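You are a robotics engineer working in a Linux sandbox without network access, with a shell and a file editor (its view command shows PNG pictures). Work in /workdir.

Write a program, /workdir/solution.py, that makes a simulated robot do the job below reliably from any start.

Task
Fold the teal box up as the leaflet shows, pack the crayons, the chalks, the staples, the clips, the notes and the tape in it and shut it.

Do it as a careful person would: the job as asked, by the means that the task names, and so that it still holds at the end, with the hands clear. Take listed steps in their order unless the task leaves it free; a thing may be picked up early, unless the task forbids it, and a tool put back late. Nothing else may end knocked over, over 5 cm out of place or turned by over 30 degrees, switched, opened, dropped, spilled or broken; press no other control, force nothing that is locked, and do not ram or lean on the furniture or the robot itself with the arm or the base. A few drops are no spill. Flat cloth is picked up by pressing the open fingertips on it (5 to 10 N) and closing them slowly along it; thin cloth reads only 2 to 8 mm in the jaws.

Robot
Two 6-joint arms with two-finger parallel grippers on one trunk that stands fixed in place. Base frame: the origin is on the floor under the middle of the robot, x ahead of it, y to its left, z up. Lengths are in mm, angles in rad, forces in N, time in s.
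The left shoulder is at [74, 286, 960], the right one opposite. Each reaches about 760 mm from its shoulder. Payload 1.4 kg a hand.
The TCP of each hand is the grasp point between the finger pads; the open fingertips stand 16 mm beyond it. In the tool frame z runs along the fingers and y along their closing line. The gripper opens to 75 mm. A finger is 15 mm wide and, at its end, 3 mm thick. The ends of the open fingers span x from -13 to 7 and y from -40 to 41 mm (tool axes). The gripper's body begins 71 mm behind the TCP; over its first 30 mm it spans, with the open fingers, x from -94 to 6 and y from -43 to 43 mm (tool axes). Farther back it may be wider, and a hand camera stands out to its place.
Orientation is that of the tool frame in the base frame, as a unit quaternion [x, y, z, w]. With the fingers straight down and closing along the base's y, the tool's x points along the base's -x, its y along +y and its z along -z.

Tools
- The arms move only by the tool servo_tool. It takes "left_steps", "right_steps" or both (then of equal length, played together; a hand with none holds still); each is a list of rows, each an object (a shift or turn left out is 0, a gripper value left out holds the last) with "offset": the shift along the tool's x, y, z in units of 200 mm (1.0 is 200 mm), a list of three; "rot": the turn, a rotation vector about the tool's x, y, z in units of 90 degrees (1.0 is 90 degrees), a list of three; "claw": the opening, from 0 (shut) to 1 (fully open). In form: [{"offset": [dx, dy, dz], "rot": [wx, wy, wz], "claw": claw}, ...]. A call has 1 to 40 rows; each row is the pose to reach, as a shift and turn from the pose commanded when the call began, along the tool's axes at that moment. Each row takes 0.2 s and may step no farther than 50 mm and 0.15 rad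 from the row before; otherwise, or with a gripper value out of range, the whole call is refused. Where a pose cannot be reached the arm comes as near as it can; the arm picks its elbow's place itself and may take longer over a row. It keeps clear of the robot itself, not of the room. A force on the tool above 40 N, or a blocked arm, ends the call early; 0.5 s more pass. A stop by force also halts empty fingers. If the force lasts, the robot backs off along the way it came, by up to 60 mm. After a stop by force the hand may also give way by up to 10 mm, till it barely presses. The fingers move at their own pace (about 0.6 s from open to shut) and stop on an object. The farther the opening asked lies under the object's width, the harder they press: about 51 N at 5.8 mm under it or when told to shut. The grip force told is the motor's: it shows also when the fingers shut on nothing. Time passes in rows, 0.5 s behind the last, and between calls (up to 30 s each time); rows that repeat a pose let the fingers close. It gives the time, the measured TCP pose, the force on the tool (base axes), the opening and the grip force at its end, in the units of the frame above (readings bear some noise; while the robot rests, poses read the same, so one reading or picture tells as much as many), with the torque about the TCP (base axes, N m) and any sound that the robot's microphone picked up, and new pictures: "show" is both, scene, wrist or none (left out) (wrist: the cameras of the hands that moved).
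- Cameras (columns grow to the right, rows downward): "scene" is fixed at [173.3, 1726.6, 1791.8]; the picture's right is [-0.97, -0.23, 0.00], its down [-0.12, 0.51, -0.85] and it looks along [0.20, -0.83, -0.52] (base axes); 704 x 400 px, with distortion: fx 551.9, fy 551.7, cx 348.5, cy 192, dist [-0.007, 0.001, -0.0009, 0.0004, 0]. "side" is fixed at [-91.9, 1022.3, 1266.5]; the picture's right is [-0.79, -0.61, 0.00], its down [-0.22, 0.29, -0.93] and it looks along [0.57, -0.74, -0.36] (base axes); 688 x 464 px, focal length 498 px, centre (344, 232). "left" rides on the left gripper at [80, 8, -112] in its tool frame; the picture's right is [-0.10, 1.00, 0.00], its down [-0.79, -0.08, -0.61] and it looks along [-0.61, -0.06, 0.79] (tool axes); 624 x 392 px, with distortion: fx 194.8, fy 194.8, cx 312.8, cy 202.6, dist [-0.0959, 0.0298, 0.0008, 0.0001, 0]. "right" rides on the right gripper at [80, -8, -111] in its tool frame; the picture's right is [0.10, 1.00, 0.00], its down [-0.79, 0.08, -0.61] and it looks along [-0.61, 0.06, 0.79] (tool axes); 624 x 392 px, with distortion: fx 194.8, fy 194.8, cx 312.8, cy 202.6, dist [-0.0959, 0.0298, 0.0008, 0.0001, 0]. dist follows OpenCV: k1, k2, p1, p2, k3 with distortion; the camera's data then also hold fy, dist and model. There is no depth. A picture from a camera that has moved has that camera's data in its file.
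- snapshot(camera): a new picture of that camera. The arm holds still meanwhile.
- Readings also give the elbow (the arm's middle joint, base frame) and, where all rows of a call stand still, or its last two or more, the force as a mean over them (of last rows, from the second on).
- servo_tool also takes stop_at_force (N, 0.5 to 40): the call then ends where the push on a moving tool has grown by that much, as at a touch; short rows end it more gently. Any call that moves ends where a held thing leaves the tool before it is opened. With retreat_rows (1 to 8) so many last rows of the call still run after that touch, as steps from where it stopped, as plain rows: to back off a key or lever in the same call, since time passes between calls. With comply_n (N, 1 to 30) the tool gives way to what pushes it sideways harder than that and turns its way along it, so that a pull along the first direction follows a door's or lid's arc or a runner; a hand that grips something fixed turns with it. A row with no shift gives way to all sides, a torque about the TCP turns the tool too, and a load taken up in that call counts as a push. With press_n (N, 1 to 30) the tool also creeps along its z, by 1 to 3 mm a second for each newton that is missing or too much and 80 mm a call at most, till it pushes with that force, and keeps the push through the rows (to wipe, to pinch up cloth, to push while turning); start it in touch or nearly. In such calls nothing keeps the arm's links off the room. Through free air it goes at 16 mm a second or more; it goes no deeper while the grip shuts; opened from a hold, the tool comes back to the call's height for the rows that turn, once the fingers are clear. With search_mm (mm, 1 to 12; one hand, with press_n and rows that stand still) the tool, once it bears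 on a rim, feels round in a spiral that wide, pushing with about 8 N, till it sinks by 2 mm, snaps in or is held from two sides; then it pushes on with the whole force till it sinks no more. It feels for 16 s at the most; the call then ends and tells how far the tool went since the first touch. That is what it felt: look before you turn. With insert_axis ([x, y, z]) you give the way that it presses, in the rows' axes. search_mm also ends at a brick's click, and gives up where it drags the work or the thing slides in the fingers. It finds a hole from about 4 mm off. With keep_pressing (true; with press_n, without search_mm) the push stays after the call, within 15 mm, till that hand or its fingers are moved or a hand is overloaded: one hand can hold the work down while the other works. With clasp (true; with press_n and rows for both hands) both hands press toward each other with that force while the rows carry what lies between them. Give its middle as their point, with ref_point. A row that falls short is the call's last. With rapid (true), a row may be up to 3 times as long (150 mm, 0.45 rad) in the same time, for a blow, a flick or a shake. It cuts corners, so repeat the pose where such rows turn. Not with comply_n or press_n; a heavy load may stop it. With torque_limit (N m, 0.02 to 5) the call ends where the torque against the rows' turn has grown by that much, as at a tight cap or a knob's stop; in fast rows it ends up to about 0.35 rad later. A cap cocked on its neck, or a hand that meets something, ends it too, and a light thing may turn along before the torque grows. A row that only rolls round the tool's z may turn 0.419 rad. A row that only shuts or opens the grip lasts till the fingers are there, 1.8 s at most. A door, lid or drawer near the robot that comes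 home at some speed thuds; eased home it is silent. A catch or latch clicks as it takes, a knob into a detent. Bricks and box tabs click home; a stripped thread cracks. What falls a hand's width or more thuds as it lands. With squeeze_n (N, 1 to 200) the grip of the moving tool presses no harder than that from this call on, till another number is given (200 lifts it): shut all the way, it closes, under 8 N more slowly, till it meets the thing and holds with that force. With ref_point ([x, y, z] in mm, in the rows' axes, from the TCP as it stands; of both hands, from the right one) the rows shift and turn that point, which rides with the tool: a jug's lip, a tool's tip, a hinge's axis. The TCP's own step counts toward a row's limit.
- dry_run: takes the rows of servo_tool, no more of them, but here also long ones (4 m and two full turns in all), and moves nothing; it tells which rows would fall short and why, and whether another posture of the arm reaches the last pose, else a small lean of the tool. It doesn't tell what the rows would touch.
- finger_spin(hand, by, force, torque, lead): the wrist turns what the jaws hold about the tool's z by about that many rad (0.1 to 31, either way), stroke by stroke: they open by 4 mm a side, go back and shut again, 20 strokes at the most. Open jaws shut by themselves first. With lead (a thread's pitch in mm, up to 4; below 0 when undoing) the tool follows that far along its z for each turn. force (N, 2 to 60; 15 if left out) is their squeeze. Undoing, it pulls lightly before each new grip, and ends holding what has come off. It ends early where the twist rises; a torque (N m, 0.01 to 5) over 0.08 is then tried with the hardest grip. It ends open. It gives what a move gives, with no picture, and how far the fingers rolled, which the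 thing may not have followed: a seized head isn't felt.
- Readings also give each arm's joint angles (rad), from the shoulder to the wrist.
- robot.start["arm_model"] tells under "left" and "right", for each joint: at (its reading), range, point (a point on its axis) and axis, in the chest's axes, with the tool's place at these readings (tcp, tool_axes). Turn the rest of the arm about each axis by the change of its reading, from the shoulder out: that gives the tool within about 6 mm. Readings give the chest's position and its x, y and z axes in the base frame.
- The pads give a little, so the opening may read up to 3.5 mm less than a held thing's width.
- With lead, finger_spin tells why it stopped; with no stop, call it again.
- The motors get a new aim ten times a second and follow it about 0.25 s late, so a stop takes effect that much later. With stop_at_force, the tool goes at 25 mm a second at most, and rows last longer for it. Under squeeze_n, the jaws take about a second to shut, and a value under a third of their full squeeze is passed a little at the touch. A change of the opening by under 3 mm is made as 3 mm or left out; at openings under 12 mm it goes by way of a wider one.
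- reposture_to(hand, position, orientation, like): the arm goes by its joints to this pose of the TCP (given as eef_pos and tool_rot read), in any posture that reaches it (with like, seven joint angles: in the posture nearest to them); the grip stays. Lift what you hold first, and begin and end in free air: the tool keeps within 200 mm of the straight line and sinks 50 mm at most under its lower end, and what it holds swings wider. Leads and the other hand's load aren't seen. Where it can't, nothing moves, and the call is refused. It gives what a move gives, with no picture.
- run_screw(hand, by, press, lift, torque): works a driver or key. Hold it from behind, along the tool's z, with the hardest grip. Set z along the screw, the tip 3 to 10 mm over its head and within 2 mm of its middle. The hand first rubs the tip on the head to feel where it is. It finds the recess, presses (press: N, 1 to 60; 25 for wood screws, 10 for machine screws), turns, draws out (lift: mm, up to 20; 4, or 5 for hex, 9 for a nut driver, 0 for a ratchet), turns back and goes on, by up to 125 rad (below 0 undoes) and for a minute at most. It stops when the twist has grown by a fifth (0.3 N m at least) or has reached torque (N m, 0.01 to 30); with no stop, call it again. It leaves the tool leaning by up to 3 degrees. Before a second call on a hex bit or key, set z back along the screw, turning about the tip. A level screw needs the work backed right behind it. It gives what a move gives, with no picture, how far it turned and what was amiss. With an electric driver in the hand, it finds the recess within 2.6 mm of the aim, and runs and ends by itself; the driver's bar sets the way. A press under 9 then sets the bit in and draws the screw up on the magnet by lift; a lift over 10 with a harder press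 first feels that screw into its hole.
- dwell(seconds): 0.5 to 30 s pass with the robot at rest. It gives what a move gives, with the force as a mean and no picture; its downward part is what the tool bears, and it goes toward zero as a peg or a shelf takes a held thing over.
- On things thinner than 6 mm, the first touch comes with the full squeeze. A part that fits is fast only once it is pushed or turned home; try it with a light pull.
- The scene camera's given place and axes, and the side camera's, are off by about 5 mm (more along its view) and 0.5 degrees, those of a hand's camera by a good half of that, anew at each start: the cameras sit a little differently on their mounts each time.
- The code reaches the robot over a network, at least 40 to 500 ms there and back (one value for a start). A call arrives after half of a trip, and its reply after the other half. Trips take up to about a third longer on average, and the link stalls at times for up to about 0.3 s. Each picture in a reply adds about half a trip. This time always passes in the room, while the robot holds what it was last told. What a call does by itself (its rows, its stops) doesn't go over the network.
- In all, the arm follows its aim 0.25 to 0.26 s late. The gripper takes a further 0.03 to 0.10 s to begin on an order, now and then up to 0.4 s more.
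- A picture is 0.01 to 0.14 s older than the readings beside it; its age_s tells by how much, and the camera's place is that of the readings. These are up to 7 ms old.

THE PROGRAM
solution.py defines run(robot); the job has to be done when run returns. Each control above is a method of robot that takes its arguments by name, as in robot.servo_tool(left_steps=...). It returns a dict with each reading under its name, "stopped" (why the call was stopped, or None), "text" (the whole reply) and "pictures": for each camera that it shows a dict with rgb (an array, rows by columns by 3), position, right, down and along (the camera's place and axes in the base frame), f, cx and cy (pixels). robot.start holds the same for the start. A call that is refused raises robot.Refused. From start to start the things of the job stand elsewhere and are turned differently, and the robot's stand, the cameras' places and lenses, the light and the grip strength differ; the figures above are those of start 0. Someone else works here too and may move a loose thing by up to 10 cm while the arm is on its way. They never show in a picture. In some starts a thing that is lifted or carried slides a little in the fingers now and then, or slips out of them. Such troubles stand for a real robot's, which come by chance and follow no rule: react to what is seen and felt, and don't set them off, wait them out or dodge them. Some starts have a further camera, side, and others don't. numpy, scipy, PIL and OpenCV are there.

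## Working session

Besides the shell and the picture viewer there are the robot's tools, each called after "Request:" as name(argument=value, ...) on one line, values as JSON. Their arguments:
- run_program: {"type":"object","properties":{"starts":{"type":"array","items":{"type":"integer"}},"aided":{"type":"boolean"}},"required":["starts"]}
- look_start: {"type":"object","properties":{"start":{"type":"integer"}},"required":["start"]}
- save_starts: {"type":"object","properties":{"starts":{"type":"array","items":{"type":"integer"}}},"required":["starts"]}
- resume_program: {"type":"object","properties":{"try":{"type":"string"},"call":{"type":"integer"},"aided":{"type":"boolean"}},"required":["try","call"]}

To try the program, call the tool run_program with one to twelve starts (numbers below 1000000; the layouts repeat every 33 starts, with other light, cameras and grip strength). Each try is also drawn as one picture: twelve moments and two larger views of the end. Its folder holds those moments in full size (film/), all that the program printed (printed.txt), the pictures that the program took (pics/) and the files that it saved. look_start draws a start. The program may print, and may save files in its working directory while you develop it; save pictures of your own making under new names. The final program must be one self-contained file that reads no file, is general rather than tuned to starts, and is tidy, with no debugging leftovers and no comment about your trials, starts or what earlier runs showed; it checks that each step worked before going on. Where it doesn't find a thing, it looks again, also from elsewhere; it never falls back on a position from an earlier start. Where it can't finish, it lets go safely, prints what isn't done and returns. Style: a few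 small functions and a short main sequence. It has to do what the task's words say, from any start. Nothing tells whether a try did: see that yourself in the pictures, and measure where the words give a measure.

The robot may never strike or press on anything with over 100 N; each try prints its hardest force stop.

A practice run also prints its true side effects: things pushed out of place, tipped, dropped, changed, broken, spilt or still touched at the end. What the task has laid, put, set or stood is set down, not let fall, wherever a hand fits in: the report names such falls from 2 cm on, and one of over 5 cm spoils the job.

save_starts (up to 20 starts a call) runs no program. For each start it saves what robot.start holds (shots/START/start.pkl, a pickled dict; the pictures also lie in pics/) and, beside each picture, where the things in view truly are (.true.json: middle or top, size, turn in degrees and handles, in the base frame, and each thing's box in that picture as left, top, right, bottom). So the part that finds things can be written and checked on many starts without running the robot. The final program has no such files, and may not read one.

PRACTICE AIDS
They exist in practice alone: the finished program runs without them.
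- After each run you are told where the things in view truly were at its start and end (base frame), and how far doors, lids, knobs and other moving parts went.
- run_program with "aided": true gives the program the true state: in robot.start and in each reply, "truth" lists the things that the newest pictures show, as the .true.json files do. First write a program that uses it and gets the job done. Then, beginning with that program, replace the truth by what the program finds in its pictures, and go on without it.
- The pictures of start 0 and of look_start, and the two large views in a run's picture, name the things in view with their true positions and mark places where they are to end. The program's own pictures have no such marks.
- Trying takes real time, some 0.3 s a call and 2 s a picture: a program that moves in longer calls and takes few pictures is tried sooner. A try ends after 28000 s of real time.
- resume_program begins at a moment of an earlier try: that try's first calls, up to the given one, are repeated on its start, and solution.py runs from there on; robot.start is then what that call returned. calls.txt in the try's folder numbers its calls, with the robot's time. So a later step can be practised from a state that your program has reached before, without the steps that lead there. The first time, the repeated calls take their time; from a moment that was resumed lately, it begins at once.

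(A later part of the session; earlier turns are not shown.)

```bash
cd /workdir; cat src/a_geom.py src/b_view.py src/c_box.py
```

```text
"""Fold a mailer box up from its flat blank, pack six things in it and shut it.

Lengths are in mm, forces in N and angles in degrees (joints in rad).  The box frame lies on the table under the
middle of the box's floor, with y toward the lid.  The hands' cameras measure the box before and after each step.
"""
import collections
import itertools

import cv2
import numpy as np
from numpy.linalg import inv, norm
from scipy.ndimage import map_coordinates
from scipy.optimize import least_squares, minimize
from scipy.spatial import ConvexHull
from scipy.spatial.transform import Rotation

X, Y, Z = np.eye(3)
TABLE = 740.0


class Failed(Exception):
    """A step did not work, even when tried again."""


# ---------------------------------------------------------------- geometry

def rot(vector):
    return cv2.Rodrigues(np.asarray(vector, float))[0]


def rotvec(matrix):
    return Rotation.from_matrix(matrix).as_rotvec()


def pose(matrix=np.eye(3), point=(0, 0, 0)):
    result = np.eye(4)
    result[:3, :3], result[:3, 3] = matrix, point
    return result


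def shift(x, y, z):
    return pose(point=(x, y, z))


def turn(axis, angle, about=(0, 0, 0)):
    matrix = rot(np.multiply(axis, np.radians(angle)))
    return pose(matrix, about - matrix @ about)


def apply(frame, points):
    return np.asarray(points, float) @ frame[:3, :3].T + frame[:3, 3]


def blend(a, b, part):
    return pose(a[:3, :3] @ rot(rotvec(a[:3, :3].T @ b[:3, :3]) * part), a[:3, 3] + (b[:3, 3] - a[:3, 3]) * part)


def apart(a, b):
    """The distance and the angle between two poses."""
    return norm(a[:3, 3] - b[:3, 3]), np.degrees(norm(rotvec(a[:3, :3].T @ b[:3, :3])))


def on_table(x, y, yaw):
    return shift(x, y, TABLE) @ turn(Z, yaw)


def heading(vector):
    return np.degrees(np.arctan2(vector[1], vector[0]))


def place_of(frame):
    return np.array([frame[0, 3], frame[1, 3], heading(frame[:, 0])])


def wrap(angle):
    return (angle + 180) % 360 - 180


def cos_sin(angle):
    return np.cos(np.radians(angle)), np.sin(np.radians(angle))


def unit(vectors):
    return vectors / np.maximum(norm(vectors, axis=-1, keepdims=True), 1e-9)
# ---------------------------------------------------------------- pictures

class View:
    """A picture with its lens and its camera's pose."""

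    def __init__(self, picture):
        axes = np.array([picture['right'], picture['down'], picture['along']], float).T
        self.pose = pose(Rotation.from_matrix(axes).as_matrix(), picture['position'])
        self.focal = np.array([picture['f'], picture.get('fy', picture['f'])])
        self.centre = np.array([picture['cx'], picture['cy']])
        self.dist = np.array(picture.get('dist', np.zeros(5)), float)
        self.rgb = cv2.GaussianBlur(np.asarray(picture['rgb'], np.float32), (0, 0), 0.8)
        red, green, blue = cv2.split(self.rgb)
        self.tint = green - red
        self.purity = self.tint / (green + red + 8)
        self.teal = (self.purity > 0.22) & (blue > 0.65 * green) & (blue < 1.45 * green)
        self.clear = np.ones(self.teal.shape, np.uint8)

    def project(self, points):
        """Pixels of points given in the camera's frame."""
        flat = np.clip(points[..., :2] / np.maximum(points[..., 2:], 1e-3), -3, 3)
        x, y = flat[..., 0], flat[..., 1]
        k1, k2, p1, p2, k3 = self.dist
        r = x * x + y * y
        gain = 1 + r * (k1 + r * (k2 + r * k3))
        bent = [x * gain + 2 * p1 * x * y + p2 * (r + 2 * x * x), y * gain + 2 * p2 * x * y + p1 * (r + 2 * y * y)]
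        return np.stack(bent, -1) * self.focal + self.centre

    def rays(self, pixels):
        flat = ((np.asarray(pixels, float) - self.centre) / self.focal).reshape(-1, 1, 2)
        flat = cv2.undistortPointsIter(flat, np.eye(3), self.dist, None, None, (cv2.TERM_CRITERIA_COUNT, 12, 0))[:, 0]
        return np.c_[flat, np.ones(len(flat))]

    def on_plane(self, pixels, height):
        """Where the pixels' rays meet a level plane."""
        rays = self.rays(pixels) @ self.pose[:3, :3].T
        return self.pose[:3, 3] + rays * ((height - self.pose[2, 3]) / np.minimum(rays[:, 2:], -1e-3))

    def outline(self, points, along, outward):
        """Pixels of outline points and the outward normals there."""
        pixels = self.project(points)
        normals = unit(self.project(points + along) - pixels)[:, ::-1] * [1, -1]
        return pixels, normals * np.sign(((self.project(points + outward) - pixels) * normals).sum(1))[:, None]


def sample(image, pixels, order=1):
    return map_coordinates(image, [pixels[..., 1], pixels[..., 0]], order=order, output=np.float32)


def find_edges(image, pixels, normals, reach, gate=None):
    """Seek along each normal where the image falls most steeply; give that pixel and the fall."""
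    steps = np.arange(-reach - 1, reach + 1.01, 0.5)
    spots = pixels[:, None] + normals[:, None] * steps[:, None]
    fall = sample(image, spots - normals[:, None]) - sample(image, spots + normals[:, None])
    allowed = 1 if gate is None else gate(spots - 2 * normals[:, None], spots + 2 * normals[:, None])
    best = (fall * allowed * (1 - 0.5 * (steps / reach) ** 2))[:, 2:-2].argmax(1) + 2
    rows = np.arange(len(pixels))
    near = best[:, None] + np.arange(-2, 3)
    weights = np.maximum(fall[rows[:, None], near], 0) ** 3 + 1e-9
    offsets = (steps[near] * weights).sum(1) / weights.sum(1)
    return pixels + normals * offsets[:, None], (fall * allowed)[rows, best]


def settle(misses, start, slack, scale):
    """Robust least squares on pixel misses, each unknown held near zero within its slack; gives its spread too."""
    x = np.array(start, float)
    for _ in range(3):
        miss = misses(x)
        slopes = np.array([(misses(x + 0.01 * step) - miss) / 0.01 for step in np.eye(len(x))])
        weighted = slopes / (1 + (miss / scale) ** 2) / (2 * scale) ** 2
        spread = inv(weighted @ slopes.T + np.diag(slack ** -2.0))
        x = x - spread @ (weighted @ miss + x / slack ** 2)
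    return x, np.sqrt(np.diag(spread))
# ---------------------------------------------------------------- the box and how it is seen

CARD = 3.0


def mirrored(half):
    return half + [(-x, y) for x, y in reversed(half)]


def blank():
    """The panels: name -> parent, outward direction, distance of the hinge, outline."""
    panels = {
        'floor': (None, Y, 0, mirrored([(106.5, -74), (106.5, 74)])),
        'front wall': ('floor', -Y, 74, mirrored([(106.5, -119.1), (106.5, -74)])),
        'wall top': ('front wall', -Y, 119.1, mirrored([(103.9, -125.9), (103.9, -119.1)])),
        'inner wall': ('wall top', -Y, 125.9, mirrored(
            [(42, -169), (42, -172), (77, -172), (77, -169), (101.3, -169), (103.7, -125.9)])),
        'back wall': ('floor', Y, 74, mirrored([(106.5, 74), (106.5, 118.8)])),
        'lid': ('back wall', Y, 118.8, mirrored([(102.3, 118.8), (102.3, 257)])),
        'tuck': ('lid', Y, 257, mirrored([(97.8, 257), (85.4, 294.1)]))}
    right = {
        'side': ('floor', X, 106.5, [(106.5, -70.7), (152, -70.7), (152, 70.7), (106.5, 70.7)]),
        'front ear': ('side', -Y, 70.7, [(109.5, -70.7), (109.5, -129.4), (140, -129.4), (150, -109.7), (150, -70.7)]),
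        'back ear': ('side', Y, 70.7, [(150, 70.7), (150, 103.6), (140, 123.3), (109.5, 123.3), (109.5, 70.7)]),
        'wing': ('lid', X, 102.3, [(102.3, 126), (112, 130.5), (121, 137), (130.5, 149.5), (139.2, 166.8),
                                   (139.2, 236), (102.3, 251.2)])}
    for side, sign in (('right ', 1), ('left ', -1)):
        for name, (parent, outward, hinge, outline) in right.items():
            panels[side + name] = (side + parent if parent == 'side' else parent, outward * [sign, 1, 1], hinge,
                                   [(sign * x, y) for x, y in outline[::sign]])
    return panels


PANELS = blank()
NAMES = list(PANELS)
SLOTS = [[(x, -70), (x, -65), (x + 36.5, -65), (x + 36.5, -70)] for x in (-77.5, 41)]


def panel_map():
    """Which panel lies where in the flat blank, in cells of a quarter millimetre."""
    cells = np.full((2000, 1300), 255, np.uint8)
    for index, outline in [*enumerate(panel[3] for panel in PANELS.values()), *((255, slot) for slot in SLOTS)]:
        cv2.fillPoly(cells, [np.int32((np.add(outline, [162, 190]) * 4).round())], index)
    return cells


def rim_points():
    """Points along the panels' rims in the flat blank: their panels, places and directions."""
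    found = []
    for index, outline in [*enumerate(panel[3] for panel in PANELS.values()), *((0, slot) for slot in SLOTS)]:
        corners = np.c_[outline, np.full(len(outline), CARD / 2)]
        for a, b in zip(corners, np.roll(corners, -1, 0)):
            count = int(norm(b - a) / 5) if norm(b - a) > 9 else 0
            found += [(index, a + (b - a) * (k + 0.5) / count, unit(b - a)) for k in range(count)]
    return map(np.array, zip(*found))


PANEL_MAP = panel_map()
RIM_PANEL, RIM_POINT, RIM_ALONG = rim_points()


def panel_frames(angles):
    """For each panel, the pose that takes it from the flat blank to its place in the box frame."""
    frames = {None: np.eye(4)}
    for name, (parent, outward, hinge, _) in PANELS.items():
        axis = [outward[1], -outward[0], 0]
        frames[name] = frames[parent] @ turn(axis, angles[name], outward * hinge + Z * CARD / 2)
    return np.array([frames[name] for name in NAMES])


def carried(frames, points, weight=1):
    return np.einsum('nij,nj->ni', frames[:, :3, :3], points) + weight * frames[:, :3, 3]


def cast(frames, rays):
    """For rays from the frames' origin: the depth at which each meets the card, and whether on a teal face."""
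    depth, teal = np.full(len(rays), np.inf), np.zeros(len(rays), bool)
    for index, back in enumerate(inv(frames)):
        eye, local = back[:3, 3], rays @ back[:3, :3].T
        for layer, level in enumerate(np.linspace(0, CARD, 3)[::-1 if eye[2] > CARD / 2 else 1]):
            reach = (level - eye[2]) / (local[:, 2] + 1e-9)
            cells = np.clip((eye[:2] + local[:, :2] * reach[:, None] + [162, 190]) * 4 + 0.5, 0, [1299, 1999])
            hit = (PANEL_MAP[cells[:, 1].astype(int), cells[:, 0].astype(int)] == index) & (reach > 0) & (reach < depth)
            depth[hit], teal[hit] = reach[hit], layer == 0 and abs(eye[2] - CARD / 2) > CARD / 2
    return depth, teal


def visible_rim(view, frames):
    """The rim points where a teal face should be seen to end: panels, places in the blank, pixels, normals."""
    facing = np.sign(inv(frames)[:, 2, 3] - CARD / 2)[RIM_PANEL]
    flat, own = RIM_POINT + np.outer(facing, Z) * CARD / 2, frames[RIM_PANEL]
    points = carried(own, flat)
    pixels, normals = view.outline(points, carried(own, RIM_ALONG, 0), carried(own, np.cross(RIM_ALONG, Z), 0))
    depth, inside = cast(frames, view.rays(pixels - 1.5 * normals))
    outside = cast(frames, view.rays(pixels + normals))[1]
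    good = inside & ~outside & (abs(depth - points[:, 2]) < 10) & (points[:, 2] > 30)
    good &= sample(view.clear, pixels, 0) > 0
    return RIM_PANEL[good], flat[good], pixels[good], normals[good]


def fit_box(view, frame, angles, loose, reaches, pivot, tilt=1.5):
    """Fit the box's pose and its loose angles (name -> slack) to the teal edges.

    Gives the pose, the angles, the spreads of the unknowns and the share of the expected edges that was found.
    """
    def state(x):
        moved = frame @ shift(*(pivot + x[3:6])) @ pose(rot(np.radians(x[:3]))) @ shift(*-pivot)
        return moved, {**angles, **{name: angles[name] + change for name, change in zip(loose, x[6:])}}

    def frames_of(x):
        moved, bent = state(x)
        return inv(view.pose) @ moved @ panel_frames(bent)

    def gate(inner, outer):
        purity = sample(view.purity, inner)
        return ((purity > 0.22) & (sample(view.purity, outer) < 0.7 * purity)
                & (sample(view.clear, outer, 0) > 0))

    slack = np.r_[tilt, tilt, 10, 30, 30, 5 * tilt, list(loose.values())]
    x, spread, share = 0 * slack, slack, 0
    for reach in reaches:
        panels, flat, pixels, normals = visible_rim(view, frames_of(x))
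        edges, fall = find_edges(view.tint, pixels, normals, reach, gate)
        good = fall > 4
        if good.sum() < 25:
            return frame, angles, slack, 0

        def misses(x):
            return ((view.project(carried(frames_of(x)[panels], flat)) - edges) * normals).sum(1)[good]

        x, spread = settle(misses, x, slack, reach / 4)
        share = (abs(misses(x)) < 1.2).sum() / len(good)
    return *state(x), spread, share


def teal_mismatch(view, frame, angles):
    """The teal that is missing on the card or shows beside it, as a share of the card in view."""
    pixels = np.argwhere(view.clear[::4, ::4])[:, ::-1] * 4
    depth, expected = cast(inv(view.pose) @ frame @ panel_frames(angles), view.rays(pixels))
    beside = np.isinf(depth) & (abs(apply(inv(frame), view.on_plane(pixels, TABLE)) - Y * 60) < [190, 270, 50]).all(1)
    return np.where(view.teal[pixels[:, 1], pixels[:, 0]], beside, expected).sum() / max(expected.sum(), 1)


def search_box(views, angles, places):
    """The place on the table (x, y, yaw), at or near one of those given, where the card covers most teal."""
    rows, columns = np.mgrid[20:2000:56, 20:1300:56].reshape(2, -1)
    owner = PANEL_MAP[rows, columns]
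    flat = np.c_[columns / 4 - 162, rows / 4 - 190, 0 * rows + CARD / 2][owner < 255]
    points = carried(panel_frames(angles)[owner[owner < 255]], flat)
    maps = [cv2.GaussianBlur(np.float32(view.teal * 1.3 - 0.3) * view.clear, (0, 0), 2) for view in views]

    def cover(place):
        return sum(sample(image, view.project(apply(inv(view.pose) @ on_table(*place), points))).mean()
                   for view, image in zip(views, maps)) / len(views)

    tries = [minimize(lambda place: -cover(place), start, method='Nelder-Mead',
                      options={'initial_simplex': start + np.vstack([np.zeros(3), np.diag([20, 20, 10])]),
                               'xatol': 0.5, 'fatol': 1})
             for start in np.array(sorted(places, key=cover)[-6:], float)]
    best = min(tries, key=lambda result: result.fun)
    return best.x, -best.fun
```

```bash
cd /workdir; cat src/d_arm.py src/e_look.py
```

```text
# ---------------------------------------------------------------- the arms

JOINTS = [0, 1, 3, 4, 5, 6]
STIFFNESS = np.array([80, 80, 80, 10, 10, 10]) * 1e3         # N mm per rad
STICTION = np.array([4.5, 13, 10, 9, 7.5, 7.5]) / 1e3        # rad by which a joint trails its command
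FINGER_END, JAWS = 16.0, 75.0
FINGER_OUTLINE = np.array([(-27.1, 0, -28), (-6.8, 0, -2), (5.2, 0, 0), (5.2, 3.1, 0), (5, 5.6, -14), (5, 8.7, -30)])
FINGER = np.array([(x, y, z) for xs, ys, z in (((-7, 5), (0, 3), 0), ((-70, 6), (0, 20), -76)) for x in xs for y in ys])
BODY = np.array(list(itertools.product((-94, 8), (-45, 45), (-74, -150))))
CAMERA = np.array(list(itertools.product((55, 105), (-30, 30), (-111, -151))))

Aim = collections.namedtuple('Aim', 'pose gap push', defaults=(None, None, (0, 0, 0)))


def hand_parts(gap):
    """The corners of the fingers, the gripper's body and the camera, in the frame of the fingertips."""
    return [(FINGER + Y * gap / 2) * [1, side, 1] for side in (1, -1)] + [BODY, CAMERA]


def pointing(point, yaw, pitch=0, roll=0):
    """The fingertips at a point, pointing down and by pitch toward yaw."""
    return pose(Rotation.from_euler('ZYZ', [yaw, 180 - pitch, roll], degrees=True).as_matrix(), point)


class Arm:
    """One arm: its kinematics, what was learnt of its errors and what it was last told.  Poses are the fingertips'."""

    def __init__(self, start, name):
        model = start['arm_model'][name]
        chest = np.round(start['chest position'], -1)
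        self.name = name
        self.axes = unit(np.array(model['axis'])[JOINTS])
        self.pivots = np.array(model['point'])[JOINTS] + chest
        self.rest = np.array(model['at'])[JOINTS]
        self.low, self.high = np.array(model['range'])[JOINTS].T
        tool = Rotation.from_matrix(np.array(model['tool_axes']).T).as_matrix()
        self.home = pose(tool, model['tcp'] + chest) @ shift(0, 0, FINGER_END)
        self.shoulder = np.r_[self.pivots[0, :2], self.pivots[1, 2]]
        self.offsets = np.zeros(6)
        self.gap = JAWS
        self.note(start)
        self.restart(start)
        self.mount = inv(self.command @ shift(0, 0, FINGER_END)) @ View(start['pictures'][name]).pose

    def note(self, reply):
        self.read = np.array(reply[self.name + '_joint angles'])[JOINTS]
        self.opening = reply[self.name + '_opening']
        self.force = np.array(reply[self.name + '_wrist_force'])

    def restart(self, reply):
        """Go on from the measured pose, as the robot does after a stop."""
        self.command = pose(Rotation.from_quat(reply[self.name + '_tool_rot']).as_matrix(), reply[self.name + '_eef_pos'])
        self.joints, self.lead, self.push = self.read, np.zeros(6), np.zeros(3)
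        self.goal = self.tip()

    def forward(self, joints):
        """The nominal pose at these joints, and how its point moves with each."""
        frame, axes, pivots = np.eye(4), [], []
        for axis, pivot, angle in zip(self.axes, self.pivots, np.degrees(joints - self.rest)):
            axes.append(frame[:3, :3] @ axis)
            pivots.append(apply(frame, pivot))
            frame = frame @ turn(axis, angle, pivot)
        frame = frame @ self.home
        return frame, np.cross(axes, frame[:3, 3] - pivots)

    def tip(self, joints=None):
        return self.forward((self.read if joints is None else joints) + self.offsets)[0]

    def solve(self, poses):
        """The joints for each of the poses, and how much room each leaves to the arm's limits (rad)."""
        sign, upper, fore, bend = np.sign(self.axes[0, 2]), 264.0, 252.2, 0.2402
        across, along = poses[..., :3, 0], poses[..., :3, 2]
        wrist = poses[..., :3, 3] - 44 * across - (166.4 + FINGER_END) * along - self.shoulder
        out = unit(wrist * [1, 1, 0])
        slope = np.arctan2((along * out).sum(-1), along[..., 2]) % (2 * np.pi)
        normal = out * np.cos(slope)[..., None] - Z * np.sin(slope)[..., None]
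        radius = norm(wrist[..., :2], axis=-1) - 20 - 74 * np.sin(slope)
        height = wrist[..., 2] - 74 * np.cos(slope)
        stretch = (radius ** 2 + height ** 2 - upper ** 2 - fore ** 2) / (2 * upper * fore)
        elbow = np.arccos(np.clip(stretch, -1, 1))
        lift = np.arctan2(radius, height) - np.arctan2(fore * np.sin(elbow), upper + fore * np.cos(elbow))
        roll = np.arctan2((across * np.cross(along, normal)).sum(-1), (across * normal).sum(-1))
        joints = np.stack([sign * np.arctan2(out[..., 1], out[..., 0]), lift, elbow + bend, slope - lift - elbow - bend,
                           np.arccos(sign * (along * np.cross(Z, out)).sum(-1)), sign * roll], -1) - self.offsets
        room = np.minimum(joints - self.low, self.high - joints).min(-1)
        return joints, np.minimum(room, 2 * (0.98 - stretch))

    def nearest(self, target):
        """The joints for a pose, the hand leaning and rolling just as much as it takes to get there."""
        leans = np.radians(np.r_[0:70:0.25, 0:-50:-0.25])
        poses = np.repeat(target[None], len(leans), 0)
        side = unit(np.cross(target[:3, 3] - self.shoulder, Z))
        poses[:, :3, :3] = Rotation.from_rotvec(np.outer(leans, side)).as_matrix() @ target[:3, :3]
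        for _ in range(2):
            roll = self.solve(poses)[0][:, 5]
            excess = (roll - np.clip(roll, self.low[5] + 0.04, self.high[5] - 0.04)) * np.sign(self.axes[0, 2])
            poses[:, :3, :3] = poses[:, :3, :3] @ Rotation.from_rotvec(np.outer(-excess, Z)).as_matrix()
        joints, room = self.solve(poses)
        return np.clip(joints[np.argmin(abs(leans) + 1e3 * np.maximum(0.02 - room, 0))], self.low, self.high)

    def line(self, aims, step):
        """Rows of joints, gap and push that go straight from aim to aim, by step mm at a time."""
        rows = []
        for target, gap, push in aims:
            target, push = self.goal if target is None else target, np.array(push, float)
            self.gap = self.gap if gap is None else gap
            distance, angle = apart(self.goal, target)
            count = int(np.ceil(max(distance / step, angle / min(7, 0.6 * step), norm(push - self.push) / 3, 1)))
            rows += [(self.nearest(blend(self.goal, target, part)), self.gap, self.push + (push - self.push) * part)
                     for part in np.arange(1, count + 1) / count]
            self.goal, self.push = target, push
        return rows

    def swing(self, target, gap=None):
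        """Rows that go to a pose joint by joint, never lower than at either end."""
        ends = np.array([self.nearest(self.goal), self.nearest(target)])
        self.goal, self.push, self.gap = self.tip(ends[1]), np.zeros(3), self.gap if gap is None else gap
        heights = [self.tip(joints)[2, 3] for joints in ends]
        count = int(np.ceil(max(apart(self.tip(ends[0]), self.goal)[0] / 35, np.ptp(ends, axis=0).max() / 0.11, 1)))
        rows = []
        for part in np.arange(1, count + 1) / count:
            joints = ends[0] + (ends[1] - ends[0]) * part
            sag = heights[0] + (heights[1] - heights[0]) * part - self.tip(joints)[2, 3]
            rows.append((self.nearest(shift(0, 0, sag) @ self.tip(joints)) if sag > 1 else joints, self.gap, self.push))
        return rows

    def order(self, joints, push):
        """The pose to command so that the soft joints come to these angles and press with this force."""
        self.lead = np.clip(self.lead + 3 * (joints - self.joints), -STICTION, STICTION)
        self.joints = joints
        asked = joints + self.lead + self.forward(joints)[1] @ push / STIFFNESS
        return self.forward(np.clip(asked, self.low + 0.006, self.high - 0.006))[0] @ shift(0, 0, -FINGER_END)

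    def view(self, picture):
        """The hand camera's picture, placed by the corrected kinematics and with the hand itself masked."""
        view = View(picture)
        view.pose = self.tip() @ self.mount
        for corners in hand_parts(self.opening)[:3]:
            cv2.fillConvexPoly(view.clear, cv2.convexHull(np.int32(view.project(apply(inv(self.mount), corners)))), 0)
        view.clear = cv2.erode(view.clear, np.ones((7, 7), np.uint8), borderValue=0)
        return view

    def fit_mount(self, views):
        """Correct the camera's place on the hand by where the open fingers show in these pictures."""
        dark = -np.mean([view.rgb.max(2) for view in views], 0)
        corners = FINGER_OUTLINE + Y * self.opening / 2
        pieces = [(a + (b - a) * part, unit(b - a)) for a, b in zip(corners, corners[1:])
                  for part in (np.linspace(0.15, 0.85, 6) if norm(b - a) > 5 else [0.5])]
        points, along = (np.vstack([part, part * [1, -1, 1]]) for part in map(np.array, zip(*pieces)))
        points, along, change = apply(inv(self.mount), points), along @ self.mount[:3, :3], np.zeros(3)
        outward = np.cross(unit(points), along) * np.repeat([-1, 1], len(pieces))[:, None]
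        for reach in (12, 8, 4, 2):
            pixels, normals = views[0].outline(points - change, along, outward)
            edges, fall = find_edges(dark, pixels, normals, reach)
            change = settle(lambda x: ((views[0].project(points - x) - edges) * normals).sum(1)[fall > 6],
                            change, np.full(3, 4.0), reach / 8)[0]
        self.mount = self.mount @ shift(*change)


class Rig:
    """Both arms, moved through the robot's calls."""

    def __init__(self, robot):
        self.robot = robot
        self.left, self.right = self.arms = [Arm(robot.start, name) for name in ('left', 'right')]

    def play(self, tracks, **options):
        """Play each arm's rows together; tells whether they ran to their end."""
        count = max(map(len, tracks.values()))
        orders, last = [], {arm: arm.command for arm in tracks}
        for index in range(count):
            rows = {arm: rows[min(index, len(rows) - 1)] for arm, rows in tracks.items()}
            ahead = {arm: arm.order(joints, push) for arm, (joints, _, push) in rows.items()}
            pieces = 1 + int(max(max(np.divide(apart(last[arm], ahead[arm]), (48, 8.2))) for arm in tracks))
            orders += [{arm: (blend(last[arm], ahead[arm], (k + 1) / pieces), rows[arm][1]) for arm in tracks}
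                       for k in range(pieces)]
            last = ahead
        for index in range(0, len(orders), 40):
            batch, steps = orders[index:index + 40], {}
            for arm in tracks:
                moves = [(inv(arm.command) @ order[arm][0], order[arm][1]) for order in batch]
                steps[arm.name + '_steps'] = [
                    {'offset': list(move[:3, 3] / 200), 'rot': list(rotvec(move[:3, :3]) / (np.pi / 2)),
                     'claw': float(np.clip(gap / JAWS, 0, 1))} for move, gap in moves]
                arm.command = batch[-1][arm][0]
            reply = self.robot.servo_tool(**steps, **options)
            for arm in self.arms:
                arm.note(reply)
            if 'now the measured one' in reply['text'] or 'out of reach' in reply['text']:
                for arm in self.arms:
                    arm.restart(reply)
                return False
        return True

    def move(self, arm, aims, step=25, **options):
        return self.play({arm: arm.line(aims, step)}, **options)

    def picture(self, arm):
        """What a hand's camera sees once the arm has come to rest."""
        arm.note(self.robot.dwell(seconds=0.5))
        return arm.view(self.robot.snapshot(camera=arm.name)['pictures'][arm.name])
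# ---------------------------------------------------------------- looking at the box

class Job(Rig):
    """The rig with what is known of the box and its surroundings."""

    def __init__(self, robot):
        super().__init__(robot)
        self.frame = on_table(400, 200, -90)
        self.angles = dict.fromkeys(NAMES, 0.0)

    def local(self, arm):
        """An arm's fingertips in the box frame."""
        return inv(self.frame) @ arm.tip()

    def raised(self, but=()):
        """Points on the rims of the panels that stand off the table."""
        rim = carried(panel_frames(self.angles)[RIM_PANEL], RIM_POINT)
        wanted = (rim[:, 2] > 8) & ~np.isin(RIM_PANEL, [NAMES.index(name) for name in but])
        return apply(self.frame, np.vstack([rim[wanted][::2], -Z * 1e3]))

    def travel(self, arm, target, gap=None):
        """Go to a pose, by way of a height at which the hand clears the box unless it is near."""
        top = 0 if max(apart(arm.goal, target)) < 20 else max(self.raised()[:, 2].max(), TABLE + 40) + 35
        start, end = (shift(0, 0, max(top - spot[2, 3], 0)) @ spot for spot in (arm.goal, target))
        return self.play({arm: arm.line([Aim(start)], 35) + arm.swing(end, gap) + arm.line([Aim(target)], 35)})

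    def aims(self, poses, gap=None, down=0):
        return [Aim(self.frame @ local, gap, -down * Z) for local in poses]

    def from_shoulder(self, arm, point, pitch=0, roll=0):
        """The pose in the box frame at a point of it, leaning away from the arm's shoulder."""
        return pointing(point, heading(point - apply(inv(self.frame), arm.shoulder)), pitch, roll)


def measure(job, arm, view, guesses=({},), tilt=1.0):
    """Update the box's pose and angles from a view, trying each guess at the angles; tells whether it showed."""
    pivot, start = job.local(arm)[:3, 3], place_of(job.frame)
    for attempt in range(2):
        fits = []
        for guess in guesses:
            angles = {**job.angles, **guess}
            loose = {**{name: 3 for name in NAMES if angles[name] > 4}, **dict.fromkeys(guess, 15)}
            place = start
            if attempt:
                around = itertools.product(range(-120, 121, 30), range(-120, 121, 30), range(-36, 37, 12))
                place = search_box([view], angles, start + np.array(list(around)))[0]
            frame, angles, spread, share = fit_box(view, on_table(*place), angles, loose, (24, 16, 8, 4, 2), pivot, tilt)
            fits.append((share - 4 * teal_mismatch(view, frame, angles), frame, angles, spread))
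        quality, frame, angles, spread = max(fits, key=lambda fit: fit[0])
        if quality > 0.55 and spread[3:6].max() < 4:
            job.frame, job.angles = frame, angles
            return True
    return False


def overview(job, arm, guesses=({},), tilt=1.0):
    """Look at the whole box from above, from one place after another till it shows."""
    for point, pitch, roll in (((0, 0, 170), 15, 0), ((0, 0, 250), 25, 50), ((0, 0, 250), 25, -50)):
        job.travel(arm, job.frame @ job.from_shoulder(arm, np.array(point), pitch, roll))
        if measure(job, arm, job.picture(arm), guesses, tilt):
            return
    raise Failed('the box was lost from sight')


def look(job, arm, guesses=({},)):
    """Measure the box from where the hand is, or else from above; tells by how much it was off there."""
    here, before = arm.goal, job.frame
    if not measure(job, arm, job.picture(arm), guesses):
        job.move(arm, [Aim(shift(0, 0, 80) @ here)])
        overview(job, arm, guesses)
        job.travel(arm, shift(0, 0, 80) @ here)
        return np.inf
    return norm(apply(job.frame @ inv(before), here[:3, 3]) - here[:3, 3])


def park(job, arm):
    side = np.sign(arm.shoulder[1])
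    spot = pointing(arm.shoulder + [210, 90 * side, -20], 20 * side)
    if apart(arm.goal, spot)[0] > 20:
        job.travel(arm, spot)


def find_blank(job):
    """Find the flat blank in the first pictures, or else in new ones from above the table."""
    pictures = job.robot.start['pictures']
    views = [arm.view(pictures[arm.name]) for arm in job.arms]
    views += [View(picture) for name, picture in pictures.items() if name not in ('left', 'right')]
    places = list(itertools.product(range(250, 650, 50), range(-400, 500, 50), range(0, 360, 20)))
    for yaw in (-25, 0, -50, None):
        place, cover = search_box(views, job.angles, places)
        if cover > 0.4:
            job.frame = on_table(*place)
            return
        if yaw is not None:
            job.travel(job.left, pointing(job.left.shoulder + apply(turn(Z, yaw), [330, 0, 40]), yaw, 25))
            views = [job.picture(job.left)]
    raise Failed('the box was not found')


def calibrate(job):
    """Learn both cameras' mounts and both arms' joint offsets from pictures of the flat blank."""
    seen = []
    for arm, side in zip(job.arms, (1, -1)):
        views = []
        for back, height, pitch, roll in ((0, 170, 15, 0), (20, 110, 10, 60), (0, 100, 40, 10), (60, 120, 10, -60)):
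            point = Z * height + back * unit(apply(inv(job.frame), arm.shoulder) * [1, 1, 0])
            job.travel(arm, job.frame @ job.from_shoulder(arm, point, pitch, roll * side), JAWS)
            views.append(job.picture(arm))
            if measure(job, arm, views[-1], tilt=4):
                seen.append((arm, arm.read, inv(job.frame) @ views[-1].pose, place_of(job.frame)))
                job.frame = on_table(*place_of(job.frame))
        arm.fit_mount(views)
        park(job, arm)
    if any(sum(sight[0] is arm for sight in seen) < 2 for arm in job.arms):
        return False

    def misses(x):
        job.left.offsets, job.right.offsets = x[:6] / 20, x[6:12] / 20
        pairs = [(arm.tip(read), on_table(*x[12:]) @ camera @ inv(arm.mount)) for arm, read, camera, _ in seen]
        return np.concatenate([x[:12]] + [np.r_[(a - b)[:3, 3], 200 * rotvec(a[:3, :3] @ b[:3, :3].T)] for a, b in pairs])

    best = least_squares(misses, np.r_[np.zeros(12), seen[0][3]], loss='soft_l1', f_scale=2).x
    job.frame, worst = on_table(*best[12:]), abs(misses(best)[12:]).max()
    for arm in job.arms:
        arm.goal = arm.tip(arm.joints)
    return worst < 6
```

```bash
cd /workdir; cat src/f_carry.py src/f_fold.py
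```

```text
# ---------------------------------------------------------------- moving the box

def pinch(point, direction, flip):
    """The jaws across the flat card, their tips at this point of it and pointing this way along it."""
    along = np.r_[cos_sin(direction), 0]
    return pose(np.array([np.cross(flip * Z, along), flip * Z, along]).T, [*point, CARD / 2])


def panel(job, name, **angles):
    """A panel's pose in the box frame, with some angles changed."""
    return panel_frames({**job.angles, **angles})[NAMES.index(name)]


def carry(job, arm, place):
    """Take the box by a standing side and slide it to a place."""
    def route():
        start = place_of(job.frame)
        change = np.r_[place[:2] - start[:2], wrap(place[2] - start[2])]
        return np.array([on_table(*start + change * part) for part in np.linspace(0, 1, 7)])

    grips = np.array([panel(job, name) @ pinch((sign * 124, y), 90 + sign * 90 + pitch, flip)
                      for name, sign in (('left side', -1), ('right side', 1)) if job.angles[name] > 55
                      for y in (-20, 0, 20) for pitch in range(-30, 31, 10) for flip in (1, -1)])
    room = arm.solve(route()[:, None] @ grips)[1].min(0)
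    free = clearance(job.frame @ grips, 30, job.raised(('left side', 'right side')))
    grip = grips[np.argmax(np.minimum(room, 0.4) + np.minimum(free - 10, 0) / 20 - grips[:, 2, 2])]
    hover(job, arm, grip @ shift(0, 0, -35), 34, 30)
    job.move(arm, job.aims([grip @ shift(0, 0, -35), grip]), step=15)
    job.move(arm, job.aims([grip] * 4, 0), squeeze_n=30)
    frames = route()
    job.move(arm, [Aim(shift(0, 0, 3) @ frame @ grip) for frame in frames] + [Aim(frames[-1] @ grip)], step=15)
    job.frame = frames[-1]
    trace(job, arm, 'carried')
    job.move(arm, job.aims([grip] * 3, 34) + job.aims([grip @ shift(0, 0, -35), shift(0, 0, 30) @ grip @ shift(0, 0, -35)]))
    look(job, arm)
# ---------------------------------------------------------------- creasing a flap with one hand

def clearance(poses, gap, points):
    """How far the hand stays from these points, and its body from the table, in each of the poses."""
    parts = hand_parts(gap)
    corners = np.vstack([parts[0][4:], parts[1][4:], *parts[2:]])
    room = (poses[..., 2:3, :3] @ corners.T + poses[..., 2:3, 3:]).min((-1, -2)) - TABLE
    local = (points - poses[..., None, :3, 3]) @ poses[..., :3, :3]
    for part in parts:
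        faces = np.unique(ConvexHull(part).equations.round(3), axis=0)
        room = np.minimum(room, (local @ faces[:, :3].T + faces[:, 3]).max(-1).min(-1))
    return room


class Crease:
    """A way for the jaws to stand across a hinge: one finger on the flat card, the other beyond the flap's edge."""

    def __init__(self, name, along, flip, pitch, most):
        _, self.outward, distance, outline = PANELS[name]
        self.length = {'wall top': 49.9}.get(name, max(np.dot(outline, self.outward[:2])) - distance)
        self.nip = 18 if name == 'wall top' else 9
        self.force = 2.1 * np.ptp(np.dot(outline, np.cross(Z, self.outward)[:2])) / self.length
        self.hinge = self.outward * distance + abs(np.cross(Z, self.outward)) * along
        self.name, self.flip, self.pitch, self.most = name, flip, pitch, most

    def pose(self, inside, lean, gap, height=0):
        """The inner fingertip this far inside the hinge, the hand leaning inward over it."""
        cos, sin = cos_sin(lean)
        span, across = self.outward * cos + Z * sin, self.flip * np.cross(self.outward, Z)
        along = self.outward * sin - Z * cos
        axes = np.array([across, np.cross(along, across), along]).T @ turn(Y, -self.pitch)[:3, :3]
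        corner = axes[:, 0] * (5 if self.pitch > 0 else -7 if self.pitch < 0 else 0)
        return pose(axes, self.hinge - self.outward * inside + Z * (CARD + height) + span * gap / 2 - corner)

    def stance(self, inside, angle, depth):
        """The lean and the gap at which the outer finger holds the flap at this angle, its edge that far up the pad."""
        cos, sin = cos_sin(angle)
        edge = np.array([inside + self.length * cos, self.length * sin - CARD / 2])
        face = edge - 9 * np.array([cos, sin]) + CARD / 2 * np.array([sin, -cos])
        lean = heading(edge) - np.degrees(np.arcsin(min(depth / norm(edge), 1)))
        lean = np.clip(min(max(lean, angle - 90), heading(face)), -3, self.most)
        crossing = (inside * sin + CARD) / np.sin(np.radians(angle - lean)) if angle > 90 + lean else 0
        return lean, max(edge @ cos_sin(lean), crossing)


def choose_crease(job, arm, name, spots, most):
    """The way to stand across a hinge that suits the arm best, and its cost."""
    ways = [Crease(name, along, flip, pitch, most) for along in spots for flip in (1, -1) for pitch in range(-20, 46, 5)]
    poses = job.frame @ np.array([[way.pose(20, lean, 50) for lean in (-3, most / 2, most)] for way in ways])
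    room = arm.solve(poses)[1].min(1)
    free = clearance(poses, 50, job.raised((name, 'wall top', 'inner wall'))).min(1)
    costs = (np.array([abs(way.pitch) for way in ways]) + 40 * np.maximum(0.3 - room, 0)
             + 1e3 * np.maximum(0.08 - room, 0) + 10 * np.maximum(10 - free, 0))
    return ways[costs.argmin()], costs.min()


def hover(job, arm, local, gap, height=60):
    """Bring the hand over a pose in the box frame and measure the box from there till it stays put."""
    for _ in range(4):
        job.travel(arm, job.frame @ shift(0, 0, height) @ local, gap)
        if look(job, arm) < 12:
            return
    raise Failed('the box does not lie still')


def stand(job, arm, way, inside, lean, gap, press):
    """Set the inner finger down on the card and press."""
    hover(job, arm, way.pose(inside, lean, gap), gap, 45)
    job.move(arm, job.aims([way.pose(inside, lean, gap, 10)]))
    job.move(arm, job.aims([way.pose(inside, lean, gap)]) + job.aims([way.pose(inside, lean, gap)], down=press), step=4)


def let_go(job, arm, way, inside, held, free):
    """Let the flap spring back, going from one lean and gap to another about the inner finger, and lift the hand off."""
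    stances = np.linspace(held, free, 6)[1:]
    job.move(arm, [Aim(job.frame @ way.pose(inside, lean, gap), gap, -6 * Z) for lean, gap in stances])
    job.move(arm, job.aims([way.pose(inside, *free, height) for height in (0, 6, 70)]))


def pry(job, arm, way, press):
    """Break a flat flap's crease: nip its cut edge against the finger on the card and rock the hand inward."""
    gap = way.length + way.nip + 5.5
    stand(job, arm, way, way.nip, -4, gap, press)
    job.move(arm, job.aims([way.pose(way.nip, -4, gap - 5)] * 6, 0, press), squeeze_n=22)
    if job.move(arm, job.aims([way.pose(way.nip, lean, gap - 6) for lean in np.linspace(4, 32, 5)], 0, press)):
        job.move(arm, job.aims([way.pose(way.nip, way.most, gap - 7)], 0, press), squeeze_n=2 * way.force)
    trace(job, arm, 'pry')
    let_go(job, arm, way, way.nip, (way.most, gap - 7), (10, JAWS))


def fold_over(job, arm, way, end):
    """Stand one finger on the card and carry the raised flap over with the other, like a pair of compasses."""
    start, press = job.angles[way.name], 24
    depth = min(way.length * cos_sin(start)[1], 30)
    inside = max(spot for spot in range(10, int(way.length) + 7) if way.stance(spot, start, depth)[1] < JAWS - 7)
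    lean, gap = way.stance(inside, start, depth)
    end = min(end, way.most + np.degrees(np.arccos(max((4 - inside * cos_sin(way.most)[0]) / way.length, -1))))
    print('  inside', inside, 'depth', round(depth), 'end', end)
    stand(job, arm, way, inside, lean, JAWS, press)
    stances = [(lean, gap)] * 4
    for last, squeeze in ((min(end, 110), 2), (min(end, 140), 3), (end, 5)):
        if last > start:
            stances += [way.stance(inside, angle, depth) for angle in np.r_[start:last:6, [last] * 3]]
            done = job.move(arm, [Aim(job.frame @ way.pose(inside, lean, gap), max(gap - 6, 0), -press * Z)
                                  for lean, gap in stances], squeeze_n=squeeze * way.force)
            trace(job, arm, f'fold {last:.0f} {stances[-1][0]:.0f} {stances[-1][1]:.0f}')
            start, stances = last, stances[-1:]
            if not done or arm.opening > stances[0][1] + 10:
                break
    let_go(job, arm, way, inside, stances[0], (max(lean, 3), JAWS))


def crease(job, name, spots, end, wanted, most=50):
    """Bend a flap of the flat card over so far that it comes to rest at the wanted angle or beyond."""
    arm = job.left
    park(job, job.right)
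    for _ in range(6):
        way, cost = choose_crease(job, arm, name, spots, most)
        print(way.hinge, way.flip, way.pitch, round(cost))
        if job.angles[name] < 8:
            pry(job, arm, way, 26)
        else:
            fold_over(job, arm, way, end)
        look(job, arm, [{name: angle} for angle in range(0, int(0.6 * end) + 1, 20)])
        mark(job)
        if job.angles[name] >= wanted:
            return
    raise Failed(f'the {name} would not fold')
```

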